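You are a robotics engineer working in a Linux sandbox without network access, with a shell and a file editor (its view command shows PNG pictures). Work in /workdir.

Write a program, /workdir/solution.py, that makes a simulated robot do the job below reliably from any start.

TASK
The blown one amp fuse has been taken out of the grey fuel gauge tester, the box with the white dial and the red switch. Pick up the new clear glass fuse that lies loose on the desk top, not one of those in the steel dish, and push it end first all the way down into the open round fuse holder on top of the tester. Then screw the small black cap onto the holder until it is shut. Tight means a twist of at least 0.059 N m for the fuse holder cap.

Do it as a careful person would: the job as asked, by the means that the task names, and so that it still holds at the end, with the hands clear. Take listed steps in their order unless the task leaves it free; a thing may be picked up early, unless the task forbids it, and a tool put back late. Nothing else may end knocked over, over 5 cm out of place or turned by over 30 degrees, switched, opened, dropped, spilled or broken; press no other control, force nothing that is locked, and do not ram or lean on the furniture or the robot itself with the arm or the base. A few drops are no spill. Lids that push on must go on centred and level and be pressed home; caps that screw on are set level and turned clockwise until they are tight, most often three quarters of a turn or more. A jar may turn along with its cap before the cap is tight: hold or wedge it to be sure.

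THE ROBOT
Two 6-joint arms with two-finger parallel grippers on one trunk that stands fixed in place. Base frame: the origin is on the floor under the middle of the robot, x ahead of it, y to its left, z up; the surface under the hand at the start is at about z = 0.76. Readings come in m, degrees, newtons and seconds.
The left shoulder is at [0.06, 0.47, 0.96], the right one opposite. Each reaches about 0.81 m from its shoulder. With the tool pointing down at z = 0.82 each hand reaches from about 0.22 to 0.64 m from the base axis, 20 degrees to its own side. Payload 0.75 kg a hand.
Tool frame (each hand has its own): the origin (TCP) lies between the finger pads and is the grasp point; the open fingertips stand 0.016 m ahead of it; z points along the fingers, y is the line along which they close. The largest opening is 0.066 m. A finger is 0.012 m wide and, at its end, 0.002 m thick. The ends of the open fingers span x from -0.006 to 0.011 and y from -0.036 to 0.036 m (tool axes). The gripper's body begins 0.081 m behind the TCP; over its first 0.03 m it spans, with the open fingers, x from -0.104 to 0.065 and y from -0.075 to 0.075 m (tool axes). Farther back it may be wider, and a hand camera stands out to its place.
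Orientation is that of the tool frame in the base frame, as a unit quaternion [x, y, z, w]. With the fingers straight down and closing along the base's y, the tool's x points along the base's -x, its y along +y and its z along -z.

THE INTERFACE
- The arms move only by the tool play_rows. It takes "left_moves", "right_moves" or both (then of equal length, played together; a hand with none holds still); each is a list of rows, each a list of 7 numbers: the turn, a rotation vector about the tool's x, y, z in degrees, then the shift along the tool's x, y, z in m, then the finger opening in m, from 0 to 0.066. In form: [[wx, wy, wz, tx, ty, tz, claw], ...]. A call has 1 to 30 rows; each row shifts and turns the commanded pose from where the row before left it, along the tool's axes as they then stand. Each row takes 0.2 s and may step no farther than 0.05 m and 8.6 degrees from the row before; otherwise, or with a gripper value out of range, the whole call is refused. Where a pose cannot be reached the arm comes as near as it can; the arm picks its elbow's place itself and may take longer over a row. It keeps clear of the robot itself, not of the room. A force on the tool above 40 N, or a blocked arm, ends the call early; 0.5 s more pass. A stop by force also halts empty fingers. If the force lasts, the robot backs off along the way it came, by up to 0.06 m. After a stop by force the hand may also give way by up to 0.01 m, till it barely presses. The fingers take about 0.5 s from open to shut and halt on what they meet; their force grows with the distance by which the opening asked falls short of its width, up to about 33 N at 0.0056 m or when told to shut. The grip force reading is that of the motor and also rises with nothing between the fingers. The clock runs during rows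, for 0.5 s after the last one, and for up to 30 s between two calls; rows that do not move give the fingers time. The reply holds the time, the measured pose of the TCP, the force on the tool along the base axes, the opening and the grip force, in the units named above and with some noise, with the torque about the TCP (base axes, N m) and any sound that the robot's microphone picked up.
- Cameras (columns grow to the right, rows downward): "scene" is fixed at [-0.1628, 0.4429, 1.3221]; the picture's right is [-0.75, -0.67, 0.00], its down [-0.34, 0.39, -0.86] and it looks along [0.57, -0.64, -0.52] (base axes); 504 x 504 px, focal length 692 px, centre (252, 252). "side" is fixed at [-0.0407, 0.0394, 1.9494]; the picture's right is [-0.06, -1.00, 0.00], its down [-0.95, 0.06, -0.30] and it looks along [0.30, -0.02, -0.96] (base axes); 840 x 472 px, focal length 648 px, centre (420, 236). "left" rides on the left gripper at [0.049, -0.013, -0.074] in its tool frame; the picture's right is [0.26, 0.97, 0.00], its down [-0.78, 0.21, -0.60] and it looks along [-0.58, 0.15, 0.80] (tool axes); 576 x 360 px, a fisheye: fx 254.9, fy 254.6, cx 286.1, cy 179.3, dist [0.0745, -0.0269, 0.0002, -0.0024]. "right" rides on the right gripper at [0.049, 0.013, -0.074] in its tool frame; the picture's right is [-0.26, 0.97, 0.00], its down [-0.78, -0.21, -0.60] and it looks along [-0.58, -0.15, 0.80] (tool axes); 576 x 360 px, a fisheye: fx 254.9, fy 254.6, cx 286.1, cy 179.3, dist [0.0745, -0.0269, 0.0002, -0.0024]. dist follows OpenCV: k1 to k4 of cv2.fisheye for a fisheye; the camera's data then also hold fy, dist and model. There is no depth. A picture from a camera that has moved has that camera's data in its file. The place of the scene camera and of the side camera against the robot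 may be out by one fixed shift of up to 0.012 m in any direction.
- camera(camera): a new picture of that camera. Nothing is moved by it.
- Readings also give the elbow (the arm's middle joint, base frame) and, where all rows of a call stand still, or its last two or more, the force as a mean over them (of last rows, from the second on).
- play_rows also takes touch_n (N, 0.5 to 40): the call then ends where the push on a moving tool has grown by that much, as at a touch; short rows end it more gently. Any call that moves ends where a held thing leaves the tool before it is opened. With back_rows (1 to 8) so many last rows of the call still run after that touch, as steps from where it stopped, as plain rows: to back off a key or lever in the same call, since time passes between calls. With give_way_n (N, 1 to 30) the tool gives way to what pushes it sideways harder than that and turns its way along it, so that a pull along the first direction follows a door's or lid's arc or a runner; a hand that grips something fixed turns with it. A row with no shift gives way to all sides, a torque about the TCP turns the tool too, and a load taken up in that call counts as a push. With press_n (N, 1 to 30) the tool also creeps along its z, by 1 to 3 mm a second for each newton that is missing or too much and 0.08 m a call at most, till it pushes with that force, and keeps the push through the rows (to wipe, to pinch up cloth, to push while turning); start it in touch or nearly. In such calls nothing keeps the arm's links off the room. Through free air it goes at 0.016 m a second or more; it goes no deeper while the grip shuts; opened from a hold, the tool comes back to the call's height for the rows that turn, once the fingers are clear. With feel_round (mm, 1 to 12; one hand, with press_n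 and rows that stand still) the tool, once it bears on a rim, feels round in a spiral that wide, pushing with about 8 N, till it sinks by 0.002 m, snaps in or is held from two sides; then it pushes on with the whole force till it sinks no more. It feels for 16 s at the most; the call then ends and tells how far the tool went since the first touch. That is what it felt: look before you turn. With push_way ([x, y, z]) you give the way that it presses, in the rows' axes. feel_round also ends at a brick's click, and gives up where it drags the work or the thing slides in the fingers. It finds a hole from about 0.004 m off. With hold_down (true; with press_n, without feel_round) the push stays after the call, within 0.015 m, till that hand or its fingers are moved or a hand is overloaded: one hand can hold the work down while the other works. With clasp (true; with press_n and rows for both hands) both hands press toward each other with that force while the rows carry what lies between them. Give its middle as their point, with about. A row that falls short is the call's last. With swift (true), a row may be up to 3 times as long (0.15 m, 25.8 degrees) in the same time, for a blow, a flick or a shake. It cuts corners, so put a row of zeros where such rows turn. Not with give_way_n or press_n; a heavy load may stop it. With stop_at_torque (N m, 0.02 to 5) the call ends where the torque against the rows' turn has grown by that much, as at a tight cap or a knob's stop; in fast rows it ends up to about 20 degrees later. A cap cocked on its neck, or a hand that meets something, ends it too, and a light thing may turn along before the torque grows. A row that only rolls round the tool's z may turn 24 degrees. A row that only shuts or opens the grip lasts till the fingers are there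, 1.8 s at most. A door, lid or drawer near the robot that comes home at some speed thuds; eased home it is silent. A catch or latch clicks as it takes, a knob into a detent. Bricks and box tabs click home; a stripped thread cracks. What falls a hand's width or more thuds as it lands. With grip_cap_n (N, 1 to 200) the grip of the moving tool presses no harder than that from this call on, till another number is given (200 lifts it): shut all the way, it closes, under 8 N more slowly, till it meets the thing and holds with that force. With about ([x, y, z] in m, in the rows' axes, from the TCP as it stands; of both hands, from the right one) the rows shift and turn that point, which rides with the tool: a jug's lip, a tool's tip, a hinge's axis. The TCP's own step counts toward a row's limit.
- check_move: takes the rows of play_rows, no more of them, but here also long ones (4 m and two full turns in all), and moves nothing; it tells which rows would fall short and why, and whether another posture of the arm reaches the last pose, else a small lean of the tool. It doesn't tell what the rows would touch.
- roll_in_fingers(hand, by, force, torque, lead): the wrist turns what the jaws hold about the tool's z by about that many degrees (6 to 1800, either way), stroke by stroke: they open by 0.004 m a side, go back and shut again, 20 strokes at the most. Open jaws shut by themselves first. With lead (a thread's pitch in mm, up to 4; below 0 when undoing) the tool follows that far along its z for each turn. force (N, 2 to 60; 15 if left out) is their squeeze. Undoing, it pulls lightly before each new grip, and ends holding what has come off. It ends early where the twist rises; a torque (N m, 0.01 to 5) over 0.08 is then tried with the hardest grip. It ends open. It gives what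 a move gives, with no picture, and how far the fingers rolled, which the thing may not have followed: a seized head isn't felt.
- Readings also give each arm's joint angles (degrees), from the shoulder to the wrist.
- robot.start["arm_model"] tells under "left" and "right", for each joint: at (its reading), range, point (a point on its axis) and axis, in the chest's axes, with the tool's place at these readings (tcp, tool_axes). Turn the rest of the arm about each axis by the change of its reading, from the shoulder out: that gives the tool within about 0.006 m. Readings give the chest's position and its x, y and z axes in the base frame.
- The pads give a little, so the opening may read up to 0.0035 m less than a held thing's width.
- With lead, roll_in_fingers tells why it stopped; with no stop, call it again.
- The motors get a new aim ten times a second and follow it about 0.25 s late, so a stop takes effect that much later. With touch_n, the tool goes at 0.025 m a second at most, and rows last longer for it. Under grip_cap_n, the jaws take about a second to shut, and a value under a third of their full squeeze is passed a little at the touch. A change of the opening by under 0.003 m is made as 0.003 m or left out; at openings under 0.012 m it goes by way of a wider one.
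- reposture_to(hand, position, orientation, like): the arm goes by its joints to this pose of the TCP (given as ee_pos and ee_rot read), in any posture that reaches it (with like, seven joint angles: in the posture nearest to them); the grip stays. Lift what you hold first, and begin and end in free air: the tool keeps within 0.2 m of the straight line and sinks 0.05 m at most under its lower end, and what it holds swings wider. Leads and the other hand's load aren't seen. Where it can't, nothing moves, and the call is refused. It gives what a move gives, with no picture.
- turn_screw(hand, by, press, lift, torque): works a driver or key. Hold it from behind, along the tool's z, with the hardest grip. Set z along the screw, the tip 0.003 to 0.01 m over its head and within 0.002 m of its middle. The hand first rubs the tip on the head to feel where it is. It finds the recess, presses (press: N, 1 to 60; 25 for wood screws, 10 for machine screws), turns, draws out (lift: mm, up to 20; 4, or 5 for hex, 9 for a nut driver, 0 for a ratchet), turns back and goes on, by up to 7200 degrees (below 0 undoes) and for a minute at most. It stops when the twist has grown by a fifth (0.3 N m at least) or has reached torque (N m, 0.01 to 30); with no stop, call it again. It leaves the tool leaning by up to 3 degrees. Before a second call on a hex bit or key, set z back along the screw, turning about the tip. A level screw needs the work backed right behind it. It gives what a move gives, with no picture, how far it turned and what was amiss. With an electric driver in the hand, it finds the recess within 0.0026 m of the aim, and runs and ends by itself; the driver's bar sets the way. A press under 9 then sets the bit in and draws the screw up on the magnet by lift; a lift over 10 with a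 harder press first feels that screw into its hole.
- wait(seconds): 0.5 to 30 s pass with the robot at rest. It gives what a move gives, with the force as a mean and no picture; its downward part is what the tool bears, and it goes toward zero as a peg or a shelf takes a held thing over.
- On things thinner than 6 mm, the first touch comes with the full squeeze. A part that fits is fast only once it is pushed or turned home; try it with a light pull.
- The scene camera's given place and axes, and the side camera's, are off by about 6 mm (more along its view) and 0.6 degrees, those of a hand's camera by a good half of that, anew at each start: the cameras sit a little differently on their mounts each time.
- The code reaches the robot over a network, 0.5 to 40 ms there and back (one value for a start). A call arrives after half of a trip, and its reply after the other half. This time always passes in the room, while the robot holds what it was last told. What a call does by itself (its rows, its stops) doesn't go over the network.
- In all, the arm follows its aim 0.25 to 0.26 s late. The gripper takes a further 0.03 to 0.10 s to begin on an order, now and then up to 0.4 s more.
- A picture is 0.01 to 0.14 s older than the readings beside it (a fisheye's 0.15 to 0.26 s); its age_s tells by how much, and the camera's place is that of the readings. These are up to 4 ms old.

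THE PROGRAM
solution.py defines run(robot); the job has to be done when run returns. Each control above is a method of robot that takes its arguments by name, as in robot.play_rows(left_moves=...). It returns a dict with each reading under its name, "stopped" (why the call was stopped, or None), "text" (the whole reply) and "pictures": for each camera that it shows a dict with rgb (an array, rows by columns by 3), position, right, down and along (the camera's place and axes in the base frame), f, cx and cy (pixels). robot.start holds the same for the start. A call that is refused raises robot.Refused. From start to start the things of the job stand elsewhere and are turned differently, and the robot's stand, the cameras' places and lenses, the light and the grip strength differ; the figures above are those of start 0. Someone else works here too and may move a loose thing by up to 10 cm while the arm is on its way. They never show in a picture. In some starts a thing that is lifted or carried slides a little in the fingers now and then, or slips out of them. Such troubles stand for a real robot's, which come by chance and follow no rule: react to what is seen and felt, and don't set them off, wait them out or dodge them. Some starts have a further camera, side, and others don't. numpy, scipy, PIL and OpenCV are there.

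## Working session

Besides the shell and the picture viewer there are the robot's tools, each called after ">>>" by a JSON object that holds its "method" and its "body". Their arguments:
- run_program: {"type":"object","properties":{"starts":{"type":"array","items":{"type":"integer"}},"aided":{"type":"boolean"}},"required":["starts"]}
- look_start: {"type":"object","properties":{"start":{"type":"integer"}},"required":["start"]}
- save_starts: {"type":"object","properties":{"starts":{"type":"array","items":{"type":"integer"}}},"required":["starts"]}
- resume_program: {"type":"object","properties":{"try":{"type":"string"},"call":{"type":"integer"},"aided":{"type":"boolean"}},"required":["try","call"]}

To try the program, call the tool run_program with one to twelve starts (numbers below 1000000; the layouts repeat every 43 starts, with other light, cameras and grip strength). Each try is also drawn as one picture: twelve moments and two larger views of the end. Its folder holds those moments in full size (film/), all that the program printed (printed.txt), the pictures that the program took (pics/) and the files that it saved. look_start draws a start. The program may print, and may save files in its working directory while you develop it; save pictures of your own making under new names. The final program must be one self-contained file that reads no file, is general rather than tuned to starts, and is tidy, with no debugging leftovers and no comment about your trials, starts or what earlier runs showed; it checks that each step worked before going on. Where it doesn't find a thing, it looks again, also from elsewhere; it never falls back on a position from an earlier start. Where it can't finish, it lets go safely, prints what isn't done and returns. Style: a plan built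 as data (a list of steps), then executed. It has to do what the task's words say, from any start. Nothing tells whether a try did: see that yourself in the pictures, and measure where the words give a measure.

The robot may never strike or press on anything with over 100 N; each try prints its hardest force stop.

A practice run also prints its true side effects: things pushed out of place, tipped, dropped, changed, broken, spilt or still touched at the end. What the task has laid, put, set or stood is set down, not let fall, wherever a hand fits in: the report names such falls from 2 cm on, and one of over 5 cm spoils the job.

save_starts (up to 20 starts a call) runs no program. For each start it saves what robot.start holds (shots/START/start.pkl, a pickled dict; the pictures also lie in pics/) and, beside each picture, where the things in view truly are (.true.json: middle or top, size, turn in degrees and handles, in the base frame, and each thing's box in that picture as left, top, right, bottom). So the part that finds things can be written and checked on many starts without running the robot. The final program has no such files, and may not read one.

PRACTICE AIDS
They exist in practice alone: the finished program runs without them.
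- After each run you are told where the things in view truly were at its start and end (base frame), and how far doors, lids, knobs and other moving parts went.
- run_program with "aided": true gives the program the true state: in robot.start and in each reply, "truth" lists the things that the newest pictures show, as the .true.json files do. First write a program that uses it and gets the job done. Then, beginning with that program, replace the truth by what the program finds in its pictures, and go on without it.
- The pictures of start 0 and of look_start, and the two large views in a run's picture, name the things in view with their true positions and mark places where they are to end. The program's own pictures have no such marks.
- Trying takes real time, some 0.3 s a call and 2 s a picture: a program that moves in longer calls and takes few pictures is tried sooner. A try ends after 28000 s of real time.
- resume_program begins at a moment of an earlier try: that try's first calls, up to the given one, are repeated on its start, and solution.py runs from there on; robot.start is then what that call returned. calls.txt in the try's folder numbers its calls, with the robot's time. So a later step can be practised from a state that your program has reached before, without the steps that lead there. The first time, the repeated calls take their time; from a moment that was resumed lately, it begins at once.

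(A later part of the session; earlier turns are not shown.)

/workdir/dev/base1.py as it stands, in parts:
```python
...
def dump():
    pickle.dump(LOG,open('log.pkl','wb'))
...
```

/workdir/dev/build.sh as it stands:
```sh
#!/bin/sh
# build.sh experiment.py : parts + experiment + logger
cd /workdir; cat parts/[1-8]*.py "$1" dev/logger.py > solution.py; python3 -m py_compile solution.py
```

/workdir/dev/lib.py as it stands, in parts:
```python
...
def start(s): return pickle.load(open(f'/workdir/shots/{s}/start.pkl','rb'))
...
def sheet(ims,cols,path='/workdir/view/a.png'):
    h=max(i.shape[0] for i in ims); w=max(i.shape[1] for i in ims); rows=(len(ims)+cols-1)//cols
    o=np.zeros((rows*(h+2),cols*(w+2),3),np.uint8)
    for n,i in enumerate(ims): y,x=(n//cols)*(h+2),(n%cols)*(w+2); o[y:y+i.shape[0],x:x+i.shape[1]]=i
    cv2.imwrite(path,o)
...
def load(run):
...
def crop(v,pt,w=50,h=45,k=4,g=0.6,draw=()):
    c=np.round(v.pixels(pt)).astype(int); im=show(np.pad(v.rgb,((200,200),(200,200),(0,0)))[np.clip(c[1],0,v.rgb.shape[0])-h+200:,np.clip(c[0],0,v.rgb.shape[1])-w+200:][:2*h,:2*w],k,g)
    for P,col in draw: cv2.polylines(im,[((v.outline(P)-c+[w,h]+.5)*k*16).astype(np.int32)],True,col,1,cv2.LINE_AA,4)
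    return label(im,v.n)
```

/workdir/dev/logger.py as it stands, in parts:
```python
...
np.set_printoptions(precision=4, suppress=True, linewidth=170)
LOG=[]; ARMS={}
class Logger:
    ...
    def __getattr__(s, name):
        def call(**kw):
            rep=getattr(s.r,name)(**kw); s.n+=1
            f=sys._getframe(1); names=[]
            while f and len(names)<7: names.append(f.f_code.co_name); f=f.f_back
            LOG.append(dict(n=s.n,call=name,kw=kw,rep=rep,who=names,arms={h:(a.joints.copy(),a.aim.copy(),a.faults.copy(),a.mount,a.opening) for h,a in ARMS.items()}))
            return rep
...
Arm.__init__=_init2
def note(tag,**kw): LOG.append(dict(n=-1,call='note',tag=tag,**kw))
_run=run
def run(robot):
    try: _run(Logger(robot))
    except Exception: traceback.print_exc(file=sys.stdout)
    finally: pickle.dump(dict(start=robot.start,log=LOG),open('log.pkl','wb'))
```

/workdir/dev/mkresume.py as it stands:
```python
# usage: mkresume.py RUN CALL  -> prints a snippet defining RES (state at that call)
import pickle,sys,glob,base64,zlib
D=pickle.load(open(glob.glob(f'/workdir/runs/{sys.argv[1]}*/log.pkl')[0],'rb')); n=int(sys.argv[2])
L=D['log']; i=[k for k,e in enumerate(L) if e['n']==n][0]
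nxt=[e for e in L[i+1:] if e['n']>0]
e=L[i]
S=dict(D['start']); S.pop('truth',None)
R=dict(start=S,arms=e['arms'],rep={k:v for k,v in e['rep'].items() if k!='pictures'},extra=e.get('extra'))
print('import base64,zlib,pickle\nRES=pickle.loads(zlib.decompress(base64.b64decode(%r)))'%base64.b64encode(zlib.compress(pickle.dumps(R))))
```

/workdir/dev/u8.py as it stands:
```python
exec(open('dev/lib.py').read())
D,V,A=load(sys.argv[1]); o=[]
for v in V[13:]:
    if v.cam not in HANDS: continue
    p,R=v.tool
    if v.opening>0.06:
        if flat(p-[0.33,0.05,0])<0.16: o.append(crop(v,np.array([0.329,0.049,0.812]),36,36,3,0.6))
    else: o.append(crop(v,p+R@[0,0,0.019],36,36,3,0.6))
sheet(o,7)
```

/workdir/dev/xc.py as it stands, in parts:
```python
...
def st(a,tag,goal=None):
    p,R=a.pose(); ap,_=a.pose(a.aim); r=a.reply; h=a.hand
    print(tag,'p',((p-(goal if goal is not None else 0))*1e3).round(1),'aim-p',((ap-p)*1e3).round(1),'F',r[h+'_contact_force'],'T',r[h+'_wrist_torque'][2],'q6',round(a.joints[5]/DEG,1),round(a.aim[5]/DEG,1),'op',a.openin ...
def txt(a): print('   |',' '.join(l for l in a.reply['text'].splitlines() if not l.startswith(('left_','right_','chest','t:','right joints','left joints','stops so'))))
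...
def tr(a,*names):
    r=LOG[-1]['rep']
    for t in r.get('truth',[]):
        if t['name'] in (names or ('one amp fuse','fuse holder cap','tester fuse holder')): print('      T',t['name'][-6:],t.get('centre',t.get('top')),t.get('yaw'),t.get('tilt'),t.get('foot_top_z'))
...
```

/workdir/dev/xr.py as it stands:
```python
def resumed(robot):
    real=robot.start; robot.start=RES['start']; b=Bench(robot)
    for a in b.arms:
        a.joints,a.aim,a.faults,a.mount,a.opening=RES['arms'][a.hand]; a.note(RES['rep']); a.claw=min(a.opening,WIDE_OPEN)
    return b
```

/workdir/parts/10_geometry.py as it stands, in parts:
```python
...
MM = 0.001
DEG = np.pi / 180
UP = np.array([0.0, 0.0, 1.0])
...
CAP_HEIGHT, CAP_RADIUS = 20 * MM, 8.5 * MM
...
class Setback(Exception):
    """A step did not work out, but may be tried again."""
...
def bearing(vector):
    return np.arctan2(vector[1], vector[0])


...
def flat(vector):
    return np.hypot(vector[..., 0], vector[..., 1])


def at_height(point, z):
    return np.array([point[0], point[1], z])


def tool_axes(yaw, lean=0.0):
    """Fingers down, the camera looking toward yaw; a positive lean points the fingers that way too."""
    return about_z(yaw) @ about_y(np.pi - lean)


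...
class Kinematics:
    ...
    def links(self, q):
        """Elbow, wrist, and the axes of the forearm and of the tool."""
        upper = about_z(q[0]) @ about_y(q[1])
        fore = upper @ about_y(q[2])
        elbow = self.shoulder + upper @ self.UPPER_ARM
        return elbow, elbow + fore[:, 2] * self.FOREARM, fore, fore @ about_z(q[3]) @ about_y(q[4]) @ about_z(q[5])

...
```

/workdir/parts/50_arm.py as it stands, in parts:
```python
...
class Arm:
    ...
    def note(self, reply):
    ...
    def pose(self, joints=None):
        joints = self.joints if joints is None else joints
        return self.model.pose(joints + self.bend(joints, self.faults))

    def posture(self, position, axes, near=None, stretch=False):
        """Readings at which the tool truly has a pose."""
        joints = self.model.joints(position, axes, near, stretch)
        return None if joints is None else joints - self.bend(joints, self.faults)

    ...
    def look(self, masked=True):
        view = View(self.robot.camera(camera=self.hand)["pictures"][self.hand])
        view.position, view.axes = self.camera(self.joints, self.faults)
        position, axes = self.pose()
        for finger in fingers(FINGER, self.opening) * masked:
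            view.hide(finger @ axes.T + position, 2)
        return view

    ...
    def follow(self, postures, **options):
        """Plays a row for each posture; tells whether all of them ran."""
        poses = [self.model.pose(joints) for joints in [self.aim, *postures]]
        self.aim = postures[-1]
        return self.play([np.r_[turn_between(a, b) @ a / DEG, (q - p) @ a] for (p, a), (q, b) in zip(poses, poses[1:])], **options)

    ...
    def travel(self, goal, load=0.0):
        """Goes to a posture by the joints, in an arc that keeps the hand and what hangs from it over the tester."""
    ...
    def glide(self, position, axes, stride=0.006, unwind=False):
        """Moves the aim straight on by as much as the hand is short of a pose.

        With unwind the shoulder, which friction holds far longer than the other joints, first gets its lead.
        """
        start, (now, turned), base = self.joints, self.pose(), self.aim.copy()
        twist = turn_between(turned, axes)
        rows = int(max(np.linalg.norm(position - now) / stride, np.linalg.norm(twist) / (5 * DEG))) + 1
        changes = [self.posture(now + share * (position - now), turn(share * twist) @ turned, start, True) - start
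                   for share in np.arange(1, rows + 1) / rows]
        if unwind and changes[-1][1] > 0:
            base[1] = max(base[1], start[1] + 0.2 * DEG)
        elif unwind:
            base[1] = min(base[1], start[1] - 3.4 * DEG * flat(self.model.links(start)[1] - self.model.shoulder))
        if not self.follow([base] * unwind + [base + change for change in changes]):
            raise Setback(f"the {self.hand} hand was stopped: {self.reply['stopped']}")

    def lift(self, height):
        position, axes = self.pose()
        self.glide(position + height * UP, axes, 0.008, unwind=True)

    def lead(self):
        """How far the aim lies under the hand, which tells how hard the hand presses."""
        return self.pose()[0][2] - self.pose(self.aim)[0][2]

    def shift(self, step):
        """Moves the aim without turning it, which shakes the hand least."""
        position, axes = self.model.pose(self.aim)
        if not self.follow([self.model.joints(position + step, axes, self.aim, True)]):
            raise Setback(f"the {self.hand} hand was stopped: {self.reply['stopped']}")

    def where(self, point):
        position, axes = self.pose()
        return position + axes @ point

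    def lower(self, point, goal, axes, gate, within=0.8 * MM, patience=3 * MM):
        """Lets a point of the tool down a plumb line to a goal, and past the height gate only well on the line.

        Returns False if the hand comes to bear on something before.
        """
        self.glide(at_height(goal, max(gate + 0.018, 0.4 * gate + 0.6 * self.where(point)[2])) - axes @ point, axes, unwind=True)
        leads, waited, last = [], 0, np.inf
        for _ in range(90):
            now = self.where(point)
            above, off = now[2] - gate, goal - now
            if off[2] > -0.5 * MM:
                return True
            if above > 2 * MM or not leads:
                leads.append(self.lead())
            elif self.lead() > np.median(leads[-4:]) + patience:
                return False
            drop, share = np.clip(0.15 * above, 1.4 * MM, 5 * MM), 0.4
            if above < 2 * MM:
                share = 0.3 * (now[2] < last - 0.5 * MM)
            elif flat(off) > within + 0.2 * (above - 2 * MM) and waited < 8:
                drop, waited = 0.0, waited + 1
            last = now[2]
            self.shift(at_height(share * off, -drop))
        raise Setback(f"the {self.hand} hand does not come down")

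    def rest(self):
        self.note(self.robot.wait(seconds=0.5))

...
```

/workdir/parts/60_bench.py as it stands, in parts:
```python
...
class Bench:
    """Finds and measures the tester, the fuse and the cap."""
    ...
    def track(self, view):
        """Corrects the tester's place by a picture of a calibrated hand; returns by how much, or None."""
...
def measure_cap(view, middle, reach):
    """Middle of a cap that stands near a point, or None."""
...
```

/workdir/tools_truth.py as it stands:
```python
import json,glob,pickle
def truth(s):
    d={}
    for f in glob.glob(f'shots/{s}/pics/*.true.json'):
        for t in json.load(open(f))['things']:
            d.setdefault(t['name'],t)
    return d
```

```bash
cd /workdir; cat > dev/y1.py <<'EOF'
exec(open('dev/lib.py').read())
D,V,A=load(sys.argv[1]); L=[e for e in D['log'] if e['n']>0]; h=sys.argv[2]; a=A[h]
prev=None
for e in L:
    if e['call']!='play_rows' or h+'_moves' not in e['kw']: continue
    q0,aim,f,_,_=e['arms'][h]; a.note(e['rep']); q=a.joints
    if int(sys.argv[3])<=e['n']<=int(sys.argv[4]):
        print(e['n'],e['who'][2][:6].ljust(6),'daim',' '.join('%6.2f'%x for x in (aim-prev)/DEG) if prev is not None else '','| dq',' '.join('%6.2f'%x for x in (q-q0)/DEG),'| lead',' '.join('%6.2f'%x for x in (aim-q)/DEG))
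    prev=aim
EOF
python3 dev/y1.py 015 right 40 135
```

```text
41 sweep  daim   2.02 -16.50  26.36 -20.50  -2.99  82.97 | dq   1.79 -16.71  25.91 -20.12  -2.76  82.69 | lead   0.10  -1.61   0.74   0.08  -0.40   0.20
44 sweep  daim  15.65  -6.03  22.94 -61.10 -19.65 103.06 | dq  15.65  -6.23  22.99 -60.74 -19.17 102.96 | lead   0.10  -1.30   0.32  -0.30  -0.71   0.06
46 glide  daim  -0.00   8.26   1.50  -9.77  -4.95  13.69 | dq   0.09   6.22   0.98  -8.96  -4.76  13.03 | lead  -0.10   0.85   0.53  -0.60  -0.67   0.24
47 glide  daim  -0.10   2.80   0.50  -1.57  -0.42   1.70 | dq  -0.12   2.69   0.72  -2.21  -0.83   1.98 | lead  -0.07   0.96   0.31   0.03  -0.26  -0.04
48 shift  daim  -0.02   0.72   0.03  -0.77  -0.25   1.04 | dq  -0.05   0.61   0.20  -0.79  -0.28   1.12 | lead  -0.04   1.07   0.14   0.05  -0.24  -0.13
49 shift  daim  -0.01   0.68  -0.08  -0.62  -0.19   0.84 | dq  -0.15   0.79  -0.01  -0.47  -0.12   0.42 | lead   0.10   0.96   0.07  -0.10  -0.32   0.29
50 shift  daim   0.06   0.62  -0.23  -0.36  -0.08   0.57 | dq  -0.02   0.64   0.00  -0.05  -0.04   0.17 | lead   0.19   0.95  -0.17  -0.41  -0.36   0.69
51 shift  daim   0.07   0.59  -0.41  -0.14  -0.01   0.27 | dq  -0.01   0.64  -0.23  -0.19  -0.08   0.52 | lead   0.27   0.90  -0.34  -0.37  -0.30   0.44
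52 shift  daim   0.07   0.15  -0.35   0.24   0.10  -0.25 | dq   0.02   0.22  -0.38   0.02   0.01   0.01 | lead   0.31   0.83  -0.31  -0.15  -0.21   0.17
53 shift  daim   0.06   0.40  -0.19  -0.18  -0.03   0.31 | dq   0.14   0.22  -0.12  -0.01   0.01  -0.02 | lead   0.23   1.02  -0.39  -0.31  -0.25   0.51
54 shift  daim  -0.00   0.35  -0.15  -0.21  -0.06   0.29 | dq   0.03   0.44  -0.11  -0.19  -0.01   0.42 | lead   0.20   0.93  -0.43  -0.33  -0.30   0.37
55 shift  daim  -0.01   0.30  -0.16  -0.15  -0.05   0.19 | dq  -0.01   0.27  -0.12  -0.12  -0.01   0.18 | lead   0.20   0.96  -0.46  -0.36  -0.34   0.38
56 shift  daim  -0.00   0.26  -0.14  -0.13  -0.04   0.18 | dq   0.01   0.26  -0.07  -0.17   0.00   0.22 | lead   0.19   0.96  -0.54  -0.32  -0.38   0.34
57 shift  daim   0.00   0.27  -0.14  -0.13  -0.03   0.18 | dq   0.01   0.19  -0.26  -0.05  -0.01   0.08 | lead   0.18   1.04  -0.42  -0.40  -0.41   0.44
58 shift  daim  -0.00   0.21  -0.01  -0.21  -0.06   0.28 | dq   0.02   0.30  -0.18  -0.07  -0.00   0.10 | lead   0.16   0.95  -0.24  -0.55  -0.46   0.62
59 shift  daim  -0.01   0.19   0.04  -0.24  -0.07   0.32 | dq   0.04   0.13  -0.02  -0.17   0.00   0.32 | lead   0.11   1.01  -0.18  -0.62  -0.53   0.62
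60 shift  daim  -0.02   0.18   0.05  -0.26  -0.07   0.33 | dq  -0.02   0.16  -0.04  -0.13  -0.08   0.19 | lead   0.11   1.03  -0.10  -0.75  -0.53   0.76
61 shift  daim  -0.02   0.18   0.06  -0.26  -0.08   0.34 | dq  -0.00   0.25  -0.04  -0.43  -0.14   0.47 | lead   0.10   0.96   0.00  -0.58  -0.47   0.62
62 shift  daim  -0.02  -0.07   0.15  -0.11  -0.04   0.12 | dq   0.00   0.15  -0.02  -0.38  -0.10   0.35 | lead   0.07   0.75   0.18  -0.31  -0.40   0.40
63 shift  daim  -0.02   0.15   0.12  -0.30  -0.08   0.39 | dq  -0.00   0.01   0.00  -0.23  -0.08   0.27 | lead   0.05   0.89   0.30  -0.39  -0.41   0.52
64 shift  daim   0.00   0.22  -0.04  -0.19  -0.05   0.26 | dq   0.01   0.23   0.04  -0.09  -0.02   0.10 | lead   0.04   0.88   0.22  -0.50  -0.44   0.68
65 shift  daim  -0.03   0.16   0.10  -0.30  -0.08   0.37 | dq  -0.01   0.08  -0.01  -0.22  -0.07   0.39 | lead   0.03   0.96   0.33  -0.57  -0.45   0.66
66 shift  daim   0.00   0.22  -0.04  -0.19  -0.05   0.26 | dq   0.03   0.03   0.00  -0.18   0.00   0.41 | lead   0.00   1.16   0.28  -0.59  -0.50   0.52
67 shift  daim   0.00   0.22  -0.04  -0.19  -0.05   0.26 | dq   0.02   0.03   0.03  -0.29  -0.02   0.20 | lead  -0.02   1.36   0.21  -0.49  -0.52   0.58
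69 run    daim   0.00   0.00   0.00   0.00   0.00   0.00 | dq   0.01   0.05  -0.02  -0.11   0.10   0.10 | lead  -0.03   1.30   0.23  -0.37  -0.63   0.47
71 glide  daim   0.00  -5.73   0.40   2.93   0.69  -3.93 | dq  -0.07  -2.89   0.00   2.72   0.16  -3.67 | lead   0.04  -1.55   0.62  -0.16  -0.10   0.21
72 glide  daim   0.00 -14.65  -2.32  15.69   6.96 -22.02 | dq   0.08 -14.79  -1.02  14.82   7.03 -20.59 | lead  -0.04  -1.40  -0.67   0.71  -0.17  -1.22
74 sweep  daim -18.13  11.68 -13.98 115.90  -6.71 -16.03 | dq -17.89   9.04 -13.58 115.88  -7.10 -17.13 | lead  -0.28   1.24  -1.06   0.74   0.22  -0.12
76 glide  daim  -0.27   2.67  -0.31   2.59  -0.86  -2.95 | dq  -0.34   3.02  -0.90   2.32  -0.31  -2.58 | lead  -0.20   0.73  -0.33   0.72  -0.26  -0.48
80 glide  daim   3.48   2.98  -5.56  -2.49  -1.45   5.72 | dq   3.06   2.82  -5.25  -1.89  -1.27   5.11 | lead   0.23   0.84  -0.58   0.12  -0.44   0.16
81 glide  daim   0.42   1.59   0.12   1.34  -1.18  -1.89 | dq   0.50   1.55  -0.14   1.17  -1.65  -1.52 | lead   0.15   0.88  -0.32   0.29   0.03  -0.21
82 shift  daim   0.03   0.21   0.40   0.65  -0.32  -0.82 | dq  -0.01   0.27   0.01   0.52  -0.16  -0.68 | lead   0.19   0.82   0.07   0.42  -0.13  -0.35
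83 shift  daim   0.02   0.15   0.45   0.65  -0.31  -0.82 | dq   0.04   0.13   0.29   0.71  -0.34  -0.98 | lead   0.18   0.84   0.23   0.36  -0.10  -0.19
84 shift  daim   0.01   0.14   0.42   0.61  -0.27  -0.77 | dq  -0.03   0.29   0.19   0.58  -0.19  -0.63 | lead   0.21   0.69   0.45   0.40  -0.18  -0.33
85 shift  daim   0.01   0.12   0.35   0.52  -0.22  -0.65 | dq   0.03   0.14   0.21   0.40  -0.17  -0.50 | lead   0.20   0.66   0.59   0.51  -0.22  -0.48
86 shift  daim  -0.00   0.12   0.27   0.44  -0.18  -0.56 | dq  -0.01   0.04   0.45   0.50  -0.19  -0.69 | lead   0.21   0.75   0.40   0.45  -0.21  -0.35
87 shift  daim   0.00   0.18   0.08   0.29  -0.11  -0.37 | dq   0.00   0.13   0.17   0.31  -0.17  -0.48 | lead   0.20   0.80   0.31   0.43  -0.15  -0.24
88 shift  daim   0.01   0.17   0.02   0.22  -0.09  -0.28 | dq   0.08   0.20   0.10   0.41  -0.20  -0.29 | lead   0.13   0.76   0.24   0.24  -0.04  -0.22
89 shift  daim  -0.03   0.17  -0.00   0.19  -0.05  -0.27 | dq   0.01   0.17   0.01  -0.02  -0.05  -0.13 | lead   0.09   0.77   0.23   0.45  -0.05  -0.36
90 shift  daim  -0.03   0.19  -0.04   0.17  -0.05  -0.24 | dq   0.00   0.27   0.02   0.21   0.03  -0.18 | lead   0.06   0.69   0.18   0.41  -0.12  -0.41
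91 shift  daim  -0.04   0.06  -0.13  -0.08   0.06   0.07 | dq   0.00   0.02  -0.01  -0.01   0.00  -0.02 | lead   0.02   0.73   0.06   0.35  -0.06  -0.32
92 shift  daim  -0.04   0.07  -0.13  -0.08   0.06   0.07 | dq  -0.02   0.13   0.03  -0.00  -0.01   0.01 | lead  -0.01   0.66  -0.10   0.27   0.00  -0.26
93 shift  daim  -0.03   0.23  -0.12   0.12  -0.03  -0.18 | dq   0.02   0.09   0.00   0.22  -0.10  -0.28 | lead  -0.05   0.81  -0.23   0.17   0.07  -0.15
94 shift  daim  -0.03   0.22  -0.10   0.14  -0.03  -0.20 | dq   0.01   0.11  -0.05   0.08  -0.03  -0.03 | lead  -0.10   0.91  -0.27   0.23   0.07  -0.32
95 shift  daim  -0.04   0.21  -0.08   0.15  -0.03  -0.21 | dq  -0.02   0.08  -0.02   0.42   0.01  -0.58 | lead  -0.11   1.04  -0.33  -0.05   0.03   0.05
96 shift  daim   0.00   0.16   0.01   0.21  -0.08  -0.26 | dq  -0.02   0.00   0.01   0.11   0.01  -0.10 | lead  -0.09   1.21  -0.33   0.05  -0.06  -0.11
97 shift  daim   0.00   0.17   0.01   0.21  -0.08  -0.26 | dq  -0.01   0.05   0.01   0.27  -0.03  -0.30 | lead  -0.08   1.32  -0.32  -0.01  -0.10  -0.06
99 glide  daim   0.00  -4.05  -0.17  -1.55   0.61   1.93 | dq  -0.03  -0.98  -0.00  -0.98  -0.00   1.22 | lead  -0.05  -1.75  -0.49  -0.58   0.51   0.65
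100 glide  daim   0.00  -1.11  -0.22  -1.56   0.64   1.95 | dq   0.00  -1.40  -0.04  -1.52   0.69   1.88 | lead  -0.05  -1.47  -0.67  -0.62   0.46   0.71
101 glide  daim   0.00  -1.19  -0.29  -1.54   0.68   1.94 | dq   0.00  -0.88  -0.52  -2.18   0.82   2.63 | lead  -0.05  -1.78  -0.44   0.02   0.33   0.02
102 glide  daim  -3.52  -3.77   5.41   1.06   2.41  -3.90 | dq  -3.44  -4.16   4.87   1.00   2.24  -3.83 | lead  -0.14  -1.39   0.10   0.08   0.50  -0.05
106 glide  daim   3.38   3.94  -5.91  -2.70  -1.07   5.98 | dq   2.98   1.91  -5.17  -2.20  -1.03   5.08 | lead   0.33   0.67  -0.64  -0.34   0.08   0.74
107 glide  daim   0.27   2.31  -0.34   0.20  -0.32  -0.08 | dq   0.35   2.44  -0.74  -0.22  -0.08   0.71 | lead   0.26   0.54  -0.24   0.08  -0.16  -0.05
108 shift  daim  -0.04   0.45   0.22   0.67  -0.32  -0.92 | dq   0.13   0.46  -0.07  -0.14  -0.37  -0.12 | lead   0.09   0.53   0.05   0.90  -0.11  -0.85
109 shift  daim  -0.04   0.38   0.21   0.60  -0.27  -0.82 | dq  -0.00   0.36  -0.02   0.54  -0.25  -0.77 | lead   0.05   0.55   0.28   0.96  -0.13  -0.89
110 shift  daim  -0.05   0.29   0.29   0.60  -0.26  -0.81 | dq   0.01   0.35   0.03   0.70  -0.35  -0.91 | lead  -0.01   0.49   0.54   0.85  -0.03  -0.79
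111 shift  daim  -0.05   0.20   0.39   0.61  -0.25  -0.84 | dq  -0.02   0.17   0.18   0.70  -0.30  -0.90 | lead  -0.04   0.52   0.75   0.77   0.02  -0.73
112 shift  daim  -0.05   0.15   0.43   0.61  -0.24  -0.83 | dq   0.03   0.09   0.36   0.42  -0.21  -0.61 | lead  -0.12   0.58   0.82   0.96  -0.01  -0.95
113 shift  daim  -0.06   0.19   0.27   0.49  -0.17  -0.68 | dq   0.00   0.09   0.46   0.60  -0.19  -0.88 | lead  -0.19   0.68   0.63   0.86   0.00  -0.75
114 shift  daim  -0.07   0.24   0.07   0.33  -0.09  -0.48 | dq  -0.02   0.11   0.15   0.38  -0.11  -0.41 | lead  -0.24   0.81   0.55   0.81   0.03  -0.82
115 shift  daim  -0.07   0.24   0.03   0.28  -0.07  -0.41 | dq  -0.06   0.27   0.02   0.27  -0.01  -0.52 | lead  -0.25   0.78   0.56   0.81  -0.04  -0.72
116 shift  daim  -0.05   0.21  -0.01   0.22  -0.05  -0.32 | dq  -0.11   0.13   0.04   0.11  -0.03  -0.22 | lead  -0.19   0.86   0.51   0.93  -0.06  -0.83
117 shift  daim  -0.00   0.20  -0.02   0.19  -0.08  -0.25 | dq  -0.01   0.25   0.06   0.29  -0.08  -0.40 | lead  -0.19   0.81   0.43   0.83  -0.06  -0.68
118 shift  daim  -0.00   0.20  -0.06   0.16  -0.06  -0.20 | dq  -0.01   0.16  -0.00   0.22  -0.09  -0.29 | lead  -0.18   0.85   0.37   0.77  -0.03  -0.59
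119 shift  daim   0.00   0.19  -0.04   0.17  -0.07  -0.22 | dq   0.00   0.30   0.04   0.09  -0.07  -0.10 | lead  -0.18   0.74   0.29   0.85  -0.03  -0.71
120 shift  daim   0.00   0.07  -0.14  -0.07   0.03   0.10 | dq  -0.02   0.03  -0.01   0.03  -0.00   0.03 | lead  -0.15   0.78   0.17   0.74   0.00  -0.64
121 shift  daim   0.01   0.06  -0.13  -0.07   0.02   0.10 | dq  -0.03   0.02   0.00  -0.01  -0.01  -0.01 | lead  -0.11   0.83   0.04   0.68   0.03  -0.53
122 shift  daim   0.03   0.06  -0.12  -0.06   0.01   0.10 | dq  -0.00   0.10  -0.04   0.00  -0.00   0.00 | lead  -0.08   0.80  -0.04   0.62   0.04  -0.43
123 shift  daim   0.03   0.06  -0.12  -0.06   0.00   0.10 | dq   0.01   0.00  -0.01   0.00  -0.05   0.01 | lead  -0.05   0.86  -0.15   0.56   0.09  -0.34
124 shift  daim   0.04   0.05  -0.10  -0.05  -0.00   0.09 | dq  -0.01   0.00  -0.01  -0.00  -0.00  -0.00 | lead  -0.01   0.90  -0.25   0.51   0.09  -0.25
125 shift  daim   0.04   0.05  -0.09  -0.05  -0.01   0.09 | dq  -0.01   0.03  -0.04  -0.02   0.05   0.09 | lead   0.04   0.92  -0.30   0.48   0.03  -0.25
126 shift  daim   0.04   0.05  -0.09  -0.05  -0.00   0.09 | dq   0.00   0.01  -0.03  -0.07  -0.01   0.02 | lead   0.07   0.96  -0.36   0.50   0.03  -0.19
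127 shift  daim   0.04   0.04  -0.08  -0.04  -0.01   0.08 | dq  -0.01   0.19  -0.12  -0.00  -0.02   0.08 | lead   0.11   0.81  -0.32   0.47   0.04  -0.18
128 shift  daim   0.03   0.18  -0.02   0.18  -0.10  -0.21 | dq  -0.01   0.06  -0.08   0.02   0.02  -0.07 | lead   0.15   0.93  -0.26   0.63  -0.07  -0.32
129 shift  daim   0.00   0.16   0.02   0.20  -0.08  -0.25 | dq   0.01   0.27  -0.01   0.37  -0.11  -0.33 | lead   0.14   0.83  -0.24   0.46  -0.05  -0.25
130 shift  daim   0.02   0.16   0.02   0.21  -0.10  -0.25 | dq   0.01   0.12  -0.04   0.11  -0.04   0.01 | lead   0.16   0.86  -0.17   0.55  -0.10  -0.50
131 shift  daim   0.02   0.15   0.04   0.22  -0.10  -0.26 | dq   0.01   0.21  -0.04   0.28  -0.08  -0.30 | lead   0.17   0.80  -0.09   0.49  -0.12  -0.46
132 shift  daim   0.01   0.14   0.06   0.23  -0.10  -0.29 | dq   0.04   0.09  -0.00   0.23  -0.18  -0.19 | lead   0.14   0.85  -0.02   0.50  -0.04  -0.56
133 shift  daim   0.01   0.12   0.11   0.26  -0.10  -0.32 | dq   0.02   0.08   0.00   0.30  -0.12  -0.50 | lead   0.12   0.88   0.08   0.46  -0.02  -0.39
134 shift  daim   0.00   0.17   0.01   0.20  -0.08  -0.26 | dq   0.01   0.11  -0.02   0.19  -0.02  -0.32 | lead   0.11   0.94   0.12   0.47  -0.07  -0.32
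135 shift  daim  -0.01   0.09   0.16   0.29  -0.10  -0.38 | dq   0.01   0.14  -0.01   0.22  -0.08  -0.28 | lead   0.08   0.88   0.29   0.54  -0.09  -0.42
```

```bash
cd /workdir; head -3 runs/016_start2/calls.txt; tail -3 runs/016_start2/calls.txt; ls runs/016_start2; python3 dev/u8.py 016 2>&1 | tail -1; cat > dev/y2.py <<'EOF'
exec(open('dev/lib.py').read())
D=pickle.load(open('runs/016_start2/log.pkl','rb')); print([ (e['n'],e['call']) for e in D['log'][-8:]]); print(D['start'].keys())
EOF
python3 dev/y2.py
```

```text
1 4.6 s play_rows
2 5.6 s wait
3 8.3 s play_rows
292 313.0 s play_rows
293 314.0 s wait
294 314.0 s camera
calls.txt
film
film.png
log.pkl
pics
printed.txt
solution.py
KeyError: 'left'
[(77, 'wait'), (78, 'camera'), (79, 'play_rows'), (80, 'wait'), (81, 'camera'), (82, 'play_rows'), (83, 'wait'), (84, 'camera')]
dict_keys(['stopped', 'text', 't', 'left_ee_pos', 'left_ee_rot', 'left_contact_force', 'left_mean force', 'left_wrist_torque', 'left_opening', 'left_grip_force', 'left_joint angles', 'left_elbow', 'right_ee_pos', 'right_ee_rot', 'right_contact_force', 'right_mean force', 'right_wrist_torque', 'right_opening', 'right_grip_force', 'right_joint angles', 'right_elbow', 'chest position', 'chest axes', 'truth', 'pictures', 'arm_model'])
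```

```bash
cd /workdir; python3 - <<'EOF'
s=open('dev/logger.py').read()
s=s.replace("s.n=0","s.n=globals().get('RES',{}).get('n',0)")
s=s.replace("for h,a in ARMS.items()}))","for h,a in ARMS.items()},extra={k:np.copy(getattr(BENCH[0],k)) for k in ('holder','yaw')} if BENCH else None))")
s=s.replace("LOG=[]; ARMS={}","LOG=[]; ARMS={}; BENCH=[]")
s=s.replace("def note(tag","_binit=Bench.__init__\ndef _binit2(s,*a): _binit(s,*a); BENCH.append(s)\nBench.__init__=_binit2\ndef note(tag")
s=s.replace("try: _run(Logger(robot))","lg=Logger(robot)\n    try: _run(lg)").replace("dict(start=robot.start,log=LOG)","dict(start=lg.start,log=LOG)")
open('dev/logger.py','w').write(s)
s=open('dev/mkresume.py').read()
s=s.replace("R=dict(start=S,","R=dict(n=n,start=S,")
open('dev/mkresume.py','w').write(s)
import pickle
D=pickle.load(open('runs/016_start2/log.pkl','rb')); D['start']=pickle.load(open('runs/015_start2/log.pkl','rb'))['start']
for e in D['log']:
    if e['n']>0: e['n']+=210
pickle.dump(D,open('runs/016_start2/log.pkl','wb'))
EOF
cat dev/logger.py; python3 dev/u8.py 016; python3 dev/mkresume.py 016 293 > dev/res.py
cat > dev/x11.py <<'EOF'
def pth(a,pt,g,n0):
    P=[a.pose(e['arms'][a.hand][0]) for e in LOG[n0:] if e['call']=='play_rows']+[a.pose()]
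    print('   path',' '.join('(%.1f %.1f %.1f)'%tuple((p+R@pt-g)*1e3) for p,R in P[-16:]))
def run(robot):
    b=resumed(robot); a=b.arms[1]; b.holder=np.array([0.3286,0.049,0.81]); b.yaw=3.1; print(b.track(a.look()), b.holder,b.yaw)
    axes=min((tool_axes(y) for y in np.arange(0,360,10)*DEG),key=lambda R:abs(a.posture(b.holder+0.03*UP,R)[5]+150*DEG)); yaw=bearing(-axes[:,0])
    grip=np.array([0,0,11])*MM; c=b.holder+0.012*UP; a.claw=0.03
    a.travel(a.posture(c+0.09*UP-axes@grip,axes)); a.glide(c+0.045*UP-axes@grip,axes,0.015); a.rest(); print('track',b.track(a.look())); c=b.holder+0.012*UP
    n=len(LOG); a.lower(grip,c,axes,c[2]); pth(a,grip,c,n); a.look(); a.grip(0.0,grip_cap_n=12); st(a,'shut',c-axes@grip); a.look(); tr(a,'fuse holder cap')
    for i in range(10):
        a.follow([a.aim+[0,0,0,0,0,15*DEG*k] for k in (1,2)],stop_at_torque=0.08); st(a,'turn',c-a.pose()[1]@grip); txt(a)
        s=a.reply['stopped']; a.look(); tr(a,'fuse holder cap','tester fuse holder')
        if s: break
    a.grip(0.03); a.look(); tr(a)
    a.note(robot.roll_in_fingers(hand=a.hand,by=360,force=15,torque=0.07,lead=1.0)); st(a,'roll',c-a.pose()[1]@grip); txt(a); a.look(); tr(a)
    a.note(robot.roll_in_fingers(hand=a.hand,by=360,force=15,torque=0.07,lead=1.0)); st(a,'roll',c-a.pose()[1]@grip); txt(a); a.look(); tr(a)
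EOF
cat dev/res.py dev/xc.py dev/xr.py dev/x11.py > /tmp/e.py; dev/build.sh /tmp/e.py
```

```text
# ---- dev harness
import pickle, time, sys, traceback
np.set_printoptions(precision=4, suppress=True, linewidth=170)
LOG=[]; ARMS={}; BENCH=[]
class Logger:
    def __init__(s, robot): s.r=robot; s.start=robot.start; s.Refused=robot.Refused; s.n=globals().get('RES',{}).get('n',0)
    def __getattr__(s, name):
        def call(**kw):
            rep=getattr(s.r,name)(**kw); s.n+=1
            f=sys._getframe(1); names=[]
            while f and len(names)<7: names.append(f.f_code.co_name); f=f.f_back
            LOG.append(dict(n=s.n,call=name,kw=kw,rep=rep,who=names,arms={h:(a.joints.copy(),a.aim.copy(),a.faults.copy(),a.mount,a.opening) for h,a in ARMS.items()},extra={k:np.copy(getattr(BENCH[0],k)) for k in ('holder','yaw')} if BENCH else None))
            return rep
        return call
_init=Arm.__init__
def _init2(s,robot,hand): _init(s,robot,hand); ARMS[hand]=s
Arm.__init__=_init2
_binit=Bench.__init__
def _binit2(s,*a): _binit(s,*a); BENCH.append(s)
Bench.__init__=_binit2
def note(tag,**kw): LOG.append(dict(n=-1,call='note',tag=tag,**kw))
_run=run
def run(robot):
    lg=Logger(robot)
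    try: _run(lg)
    except Exception: traceback.print_exc(file=sys.stdout)
    finally: pickle.dump(dict(start=lg.start,log=LOG),open('log.pkl','wb'))
```

>>> {"method": "resume_program", "body": {"try": "016_start2", "call": 293, "aided": true}}

```text
start 2: the program ran to its end; ended at 313 s after 1 calls; force stops 0; side effects: none; picture: runs/017_start2/film.png
truly, at the start (base frame, m): one amp fuse middle [0.37, -0.11, 0.763], turned -90.0 degrees; tester fuse holder top [0.321, 0.052, 0.794], turned 180.0 degrees; fuel gauge tester middle [0.373, 0.024, 0.795], turned 180.0 degrees; tester switch middle [0.362, 0.052, 0.814], turned to -10.0 degrees (shut -10.0, open 10.0); fuel gauge needle middle [0.421, 0.034, 0.812], turned to -0.0 degrees (shut 0.0, open 100.0); tester battery middle [0.418, -0.019, 0.796], turned 180.0 degrees; fuse holder cap middle [0.44, -0.13, 0.77], turned -90.0 degrees; test probe middle [0.514, 0.212, 0.768], turned 108.0 degrees; test probe middle [0.539, 0.203, 0.768], turned 104.0 degrees; smoked five amp fuse middle [0.61, -0.138, 0.767], turned -90.0 degrees; five amp fuse middle [0.61, -0.114, 0.767], turned -85.0 degrees; fuse dish middle [0.61, -0.115, 0.77], turned -90.0 degrees; fifteen amp fuse middle [0.614, -0.126, 0.767], turned -95.0 degrees; black lead plug middle [0.61, 0.252, 0.797], turned -70.0 degrees; red lead plug middle [0.628, 0.22, 0.797], turned -70.0 degrees; smoked one amp fuse middle [0.635, -0.12, 0.767], turned 0.0 degrees
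truly, at the end (base frame, m): one amp fuse middle [0.321, 0.053, 0.81], turned -148.0 degrees; tester fuse holder top [0.321, 0.053, 0.794], turned 179.0 degrees; fuel gauge tester middle [0.373, 0.024, 0.795], turned 179.0 degrees; fuse holder cap middle [0.317, 0.068, 0.818], turned -160.0 degrees; tester switch middle [0.362, 0.053, 0.814], turned to -10.0 degrees (shut -10.0, open 10.0); fuel gauge needle middle [0.421, 0.035, 0.812], turned to -0.0 degrees (shut 0.0, open 100.0); tester battery middle [0.417, -0.019, 0.796], turned 179.0 degrees; test probe middle [0.514, 0.212, 0.768], turned 108.0 degrees; test probe middle [0.539, 0.203, 0.768], turned 104.0 degrees; red lead plug middle [0.628, 0.22, 0.797], turned -70.0 degrees; black lead plug middle [0.61, 0.252, 0.797], turned -70.0 degrees; five amp fuse middle [0.61, -0.114, 0.767], turned -85.0 degrees; fuse dish middle [0.61, -0.115, 0.77], turned -90.0 degrees; fifteen amp fuse middle [0.614, -0.126, 0.767], turned -95.0 degrees; smoked five amp fuse middle [0.61, -0.138, 0.767], turned -90.0 degrees; smoked one amp fuse middle [0.635, -0.12, 0.767], turned 0.0 degrees
truly, parts that move: tester switch turns from -10 (shut) to 10 (open) degrees: -10 at the start, -10 to -10 on the way, -10 at the end; fuel gauge needle turns from 0 (shut) to 100 (open) degrees: -0 at the start, -0 to -0 on the way, -0 at the end; multimeter dial turns from 0 (shut) to 135 (open) degrees: 0 at the start, 0 to 0 on the way, 0 at the end
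[-0.0002  0.0004 -0.0006] [0.3284 0.0494 0.8094] 3.1238605490542874
Traceback (most recent call last):
  File "solution.py", line 822, in run
    try: _run(lg)
         ~~~~^^^^
  File "solution.py", line 787, in run
    a.travel(a.posture(c+0.09*UP-axes@grip,axes)); a.glide(c+0.045*UP-axes@grip,axes,0.015); a.rest(); print('track',b.track(a.look())); c=b.holder+0.012*UP
    ~~~~~~~~^^^^^^^^^^^^^^^^^^^^^^^^^^^^^^^^^^^^^
  File "solution.py", line 555, in travel
    if all(self.headroom(route(share)) > least for share in np.linspace(0.05, 0.95, 19)):
       ~~~^^^^^^^^^^^^^^^^^^^^^^^^^^^^^^^^^^^^^^^^^^^^^^^^^^^^^^^^^^^^^^^^^^^^^^^^^^^^^^
  File "solution.py", line 555, in <genexpr>
    if all(self.headroom(route(share)) > least for share in np.linspace(0.05, 0.95, 19)):
                         ~~~~~^^^^^^^
  File "solution.py", line 554, in route
    return start + (goal - start) * share - [0, arc * 4 * share * (1 - share), 0, 0, 0, 0]
                    ~~~~~^~~~~~~
TypeError: unsupported operand type(s) for -: 'NoneType' and 'float'
```

View /workdir/view/a.png

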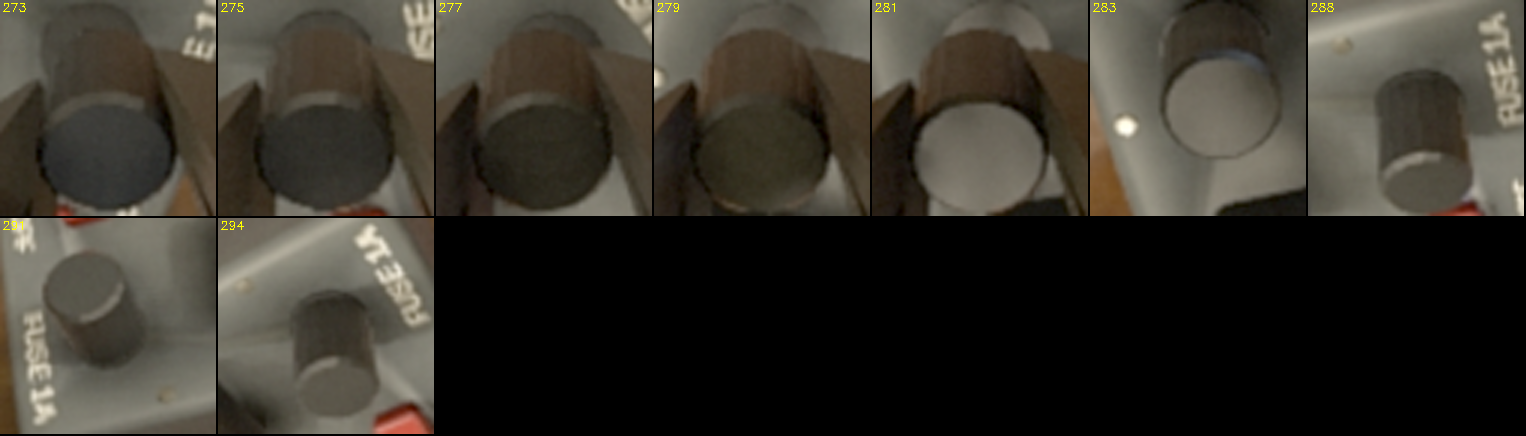

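```bash
cd /workdir; python3 - <<'EOF'
s=open('parts/50_arm.py').read()
i=s.index('    def lower('); j=s.index('    def rest(')
s=s[:i]+'''    def lower(self, point, goal, axes, gate, patience=3 * MM):
        """Lets a point of the tool down a plumb line to a goal, feeling for a touch from the height gate on.

        Returns False if the hand comes to bear on something before.
        """
        self.glide(at_height(goal, max(gate + 0.02, self.where(point)[2] - 0.012)) - axes @ point, axes, unwind=True)
        leads, last = [], np.inf
        for _ in range(70):
            now = self.where(point)
            above, off = now[2] - gate, goal - now
            if off[2] > -0.5 * MM:
                return True
            if above > 2 * MM or len(leads) < 3:
                leads.append(self.lead())
            elif self.lead() > np.median(leads[-4:]) + patience:
                return False
            share = 0.4 if above > 2 * MM else 0.3 * (now[2] < last - 0.5 * MM)
            self.shift(at_height(share * off, -np.clip(0.13 * above, 1.4 * MM, 5 * MM)))
            last = now[2]
        raise Setback(f"the {self.hand} hand does not come down")

'''+s[j:]
s=s.replace('''        if unwind and changes[-1][1] > 0:
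            base[1] = max(base[1], start[1] + 0.2 * DEG)
        elif unwind:
            base[1] = min(base[1], start[1] - 3.4 * DEG * flat(self.model.links(start)[1] - self.model.shoulder))
''','''        outreach = flat(self.model.links(start)[1] - self.model.shoulder)
        if unwind and changes[-1][1] > 0:
            base[1] = max(base[1], start[1] + 0.9 * DEG * outreach)
        elif unwind:
            base[1] = min(base[1], start[1] - 3.4 * DEG * outreach)
''')
open('parts/50_arm.py','w').write(s)
EOF
python3 dev/mkresume.py 015 210 > dev/res.py
cat > dev/x11.py <<'EOF'
def pth(a,pt,g,n0):
    P=[a.pose(e['arms'][a.hand][0]) for e in LOG[n0:] if e['call']=='play_rows']+[a.pose()]
    print('   path',' '.join('(%.1f %.1f %.1f)'%tuple((p+R@pt-g)*1e3) for p,R in P[-20:]))
def run(robot):
    b=resumed(robot); a=b.arms[1]; b.holder=np.array([0.3286,0.049,0.81]); b.yaw=3.12; print(b.yaw, b.track(a.look()), b.holder)
    c=np.array([0.4457,-0.1349,0.77])
    axes=tool_axes(bearing(c-a.model.shoulder)); grip=np.array([2,0,13])*MM
    a.claw=0.04; a.travel(a.posture(c+0.13*UP,axes)); a.glide(c+0.04*UP-axes@grip,axes,0.015); a.rest(); c,_=measure_cap(a.look(),c,0.02); print('cap',c)
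    n=len(LOG); a.lower(grip,c,axes,c[2]); a.grip(0.0); st(a,'shut',c-axes@grip)
    p,R=a.pose(); held=(c-p)@R*[1,0,1]; print('held',held*1e3); note('heldcap',held=held)
    a.lift(0.02); a.lift(0.11)
    axes=min((tool_axes(y) for y in np.arange(0,360,10)*DEG),key=lambda R:abs(a.posture(b.holder+0.03*UP,R)[5]+150*DEG)); yaw=bearing(-axes[:,0])
    foot=held+[0,0,CAP_HEIGHT/2]
    a.travel(a.posture(b.holder+0.06*UP-axes@foot,axes),0.02); a.rest(); print('track',b.track(a.look()))
    g=b.holder; n=len(LOG); r=a.lower(foot,g-0.012*UP,axes,g[2]+0.016); pth(a,foot,g,n); print(r); st(a,'down',g-axes@foot); txt(a)
    a.look(); tr(a)
    if (a.where(foot)-g)[2]>0.008: return
    for i in range(10):
        a.follow([a.aim+[0,0,0,0,0,15*DEG*k] for k in (1,2)],stop_at_torque=0.08); st(a,'turn',g-a.pose()[1]@foot); txt(a)
        s=a.reply['stopped']; a.look(); tr(a,'fuse holder cap','tester fuse holder')
        if s: break
    a.grip(0.03); a.look(); tr(a)
    for k in range(2):
        a.note(robot.roll_in_fingers(hand=a.hand,by=360,force=15,torque=0.07,lead=1.0)); st(a,'roll',g-a.pose()[1]@foot); txt(a); a.look(); tr(a)
EOF
cat dev/res.py dev/xc.py dev/xr.py dev/x11.py > /tmp/e.py; dev/build.sh /tmp/e.py
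```

```text
(no output)
```

>>> {"method": "resume_program", "body": {"try": "015_start2", "call": 210, "aided": true}}

```text
start 2: the program ran to its end; ended at 277 s after 52 calls; force stops 0; side effects: tester/cap is still touched; picture: runs/018_start2/film.png
truly, at the start (base frame, m): one amp fuse middle [0.37, -0.11, 0.763], turned -90.0 degrees; tester fuse holder top [0.321, 0.052, 0.794], turned 180.0 degrees; fuel gauge tester middle [0.373, 0.024, 0.795], turned 180.0 degrees; tester switch middle [0.362, 0.052, 0.814], turned to -10.0 degrees (shut -10.0, open 10.0); fuel gauge needle middle [0.421, 0.034, 0.812], turned to -0.0 degrees (shut 0.0, open 100.0); tester battery middle [0.418, -0.019, 0.796], turned 180.0 degrees; fuse holder cap middle [0.44, -0.13, 0.77], turned -90.0 degrees; test probe middle [0.514, 0.212, 0.768], turned 108.0 degrees; test probe middle [0.539, 0.203, 0.768], turned 104.0 degrees; smoked five amp fuse middle [0.61, -0.138, 0.767], turned -90.0 degrees; five amp fuse middle [0.61, -0.114, 0.767], turned -85.0 degrees; fuse dish middle [0.61, -0.115, 0.77], turned -90.0 degrees; fifteen amp fuse middle [0.614, -0.126, 0.767], turned -95.0 degrees; black lead plug middle [0.61, 0.252, 0.797], turned -70.0 degrees; red lead plug middle [0.628, 0.22, 0.797], turned -70.0 degrees; smoked one amp fuse middle [0.635, -0.12, 0.767], turned 0.0 degrees
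truly, at the end (base frame, m): one amp fuse middle [0.322, 0.054, 0.81], turned -146.0 degrees; tester fuse holder top [0.321, 0.053, 0.794], turned 179.0 degrees; fuel gauge tester middle [0.373, 0.024, 0.795], turned 179.0 degrees; fuse holder cap middle [0.321, 0.054, 0.836], turned 98.0 degrees; tester switch middle [0.362, 0.053, 0.814], turned to -10.0 degrees (shut -10.0, open 10.0); fuel gauge needle middle [0.421, 0.035, 0.812], turned to 0.0 degrees (shut 0.0, open 100.0); tester battery middle [0.417, -0.019, 0.796], turned 179.0 degrees; test probe middle [0.514, 0.212, 0.768], turned 108.0 degrees; test probe middle [0.539, 0.203, 0.768], turned 104.0 degrees; five amp fuse middle [0.61, -0.114, 0.767], turned -85.0 degrees; fuse dish middle [0.61, -0.115, 0.77], turned -90.0 degrees; red lead plug middle [0.628, 0.22, 0.797], turned -70.0 degrees; fifteen amp fuse middle [0.614, -0.126, 0.767], turned -95.0 degrees; black lead plug middle [0.61, 0.252, 0.797], turned -70.0 degrees; smoked five amp fuse middle [0.61, -0.138, 0.767], turned -90.0 degrees; smoked one amp fuse middle [0.635, -0.12, 0.767], turned 0.0 degrees
truly, parts that move: tester switch turns from -10 (shut) to 10 (open) degrees: -10 at the start, -10 to -10 on the way, -10 at the end; fuel gauge needle turns from 0 (shut) to 100 (open) degrees: -0 at the start, -0 to -0 on the way, 0 at the end; multimeter dial turns from 0 (shut) to 135 (open) degrees: 0 at the start, 0 to 0 on the way, 0 at the end
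3.12 [ 0.0008  0.0003 -0.0002] [0.3294 0.0493 0.8098]
cap [ 0.4458 -0.1344  0.77  ]
shut p [-1.3 -1.4 -1.1] aim-p [ 1.8 -0.4 -4.5] F [-8.5, -7.9, 4.6] T -0.04 q6 -0.2 -0.5 op 0.0159 23.4 
held [ 0.0408  0.     11.9413]
track [-0.0006  0.0001  0.0003]
   path (2.7 -1.7 63.5) (0.5 -0.0 52.4) (-0.1 -0.1 46.7) (0.4 0.5 45.7) (0.6 1.2 41.4) (-0.1 0.2 35.6) (0.1 0.0 33.7) (0.2 0.8 33.1) (-0.3 0.2 27.4) (-0.4 0.1 27.2) (-0.3 -0.2 23.5) (-0.9 -1.0 19.5) (-0.7 -0.8 19.2) (-0.7 -0.6 19.4) (-1.1 -0.3 19.3) (-0.1 1.3 18.2) (0.0 1.3 16.9) (0.3 1.6 16.0) (1.2 1.9 15.9) (1.5 2.0 15.9)
False
down p [ 1.5  2.  15.9] aim-p [-2.6 -1.9 -6.8] F [7.6, 15.1, 9.6] T -0.03 q6 -147.9 -148.3 op 0.0149 24.1 
   | 
      T p fuse [0.322, 0.054, 0.81] -146.0 6 [0.794, 0.827]
      T holder [0.321, 0.053, 0.794] 179.0 None None
      T er cap [0.321, 0.054, 0.836] 98.0 0 [0.826, 0.846]
```

```bash
cd /workdir; cat runs/018_start2/printed.txt | cut -c1-420
```

```text
3.12 [ 0.0008  0.0003 -0.0002] [0.3294 0.0493 0.8098]
cap [ 0.4458 -0.1344  0.77  ]
shut p [-1.3 -1.4 -1.1] aim-p [ 1.8 -0.4 -4.5] F [-8.5, -7.9, 4.6] T -0.04 q6 -0.2 -0.5 op 0.0159 23.4 
held [ 0.0408  0.     11.9413]
track [-0.0006  0.0001  0.0003]
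   path (2.7 -1.7 63.5) (0.5 -0.0 52.4) (-0.1 -0.1 46.7) (0.4 0.5 45.7) (0.6 1.2 41.4) (-0.1 0.2 35.6) (0.1 0.0 33.7) (0.2 0.8 33.1) (-0.3 0.2 27.4) (-0.4 0.1 27.2) (-0.3 -0.2 23.5) (-0.9 -1.0 19.5) (-0.7 -0.8 19.2) (-0.7 -0.6 19.4) (-1.1 -0.3 19.3) (-0.1 1.3 18.2) (0.0 1.3 16.9) (0.3 1.6 16.0) (1.2 1.9 15.9) (1.5 2.0 15.9)
False
down p [ 1.5  2.  15.9] aim-p [-2.6 -1.9 -6.8] F [7.6, 15.1, 9.6] T -0.03 q6 -147.9 -148.3 op 0.0149 24.1 
   | 
      T p fuse [0.322, 0.054, 0.81] -146.0 6 [0.794, 0.827]
      T holder [0.321, 0.053, 0.794] 179.0 None None
      T er cap [0.321, 0.054, 0.836] 98.0 0 [0.826, 0.846]
```

```bash
cd /workdir; ls runs/017_start2/pics runs/017_start2/film | head -40; cat > dev/y2.py <<'EOF'
exec(open('dev/lib.py').read())
D,V,A=load('017'); o=[crop(v,np.array([0.324,0.06,0.818]),45,45,6,0.5) for v in V]
D,V,A=load('018'); o+=[crop(v,np.array([0.329,0.049,0.825]),45,45,6,0.5) for v in V[2:]]
sheet(o,3)
EOF
python3 dev/y2.py
```

```text
runs/017_start2/film:
00_227s.png
01_241s.png
02_241s.png
03_257s.png
04_257s.png
05_270s.png
06_270s.png
07_285s.png
08_285s.png
09_305s.png
10_305s.png
11_313s.png

runs/017_start2/pics:
333_right.json
333_right.png
```

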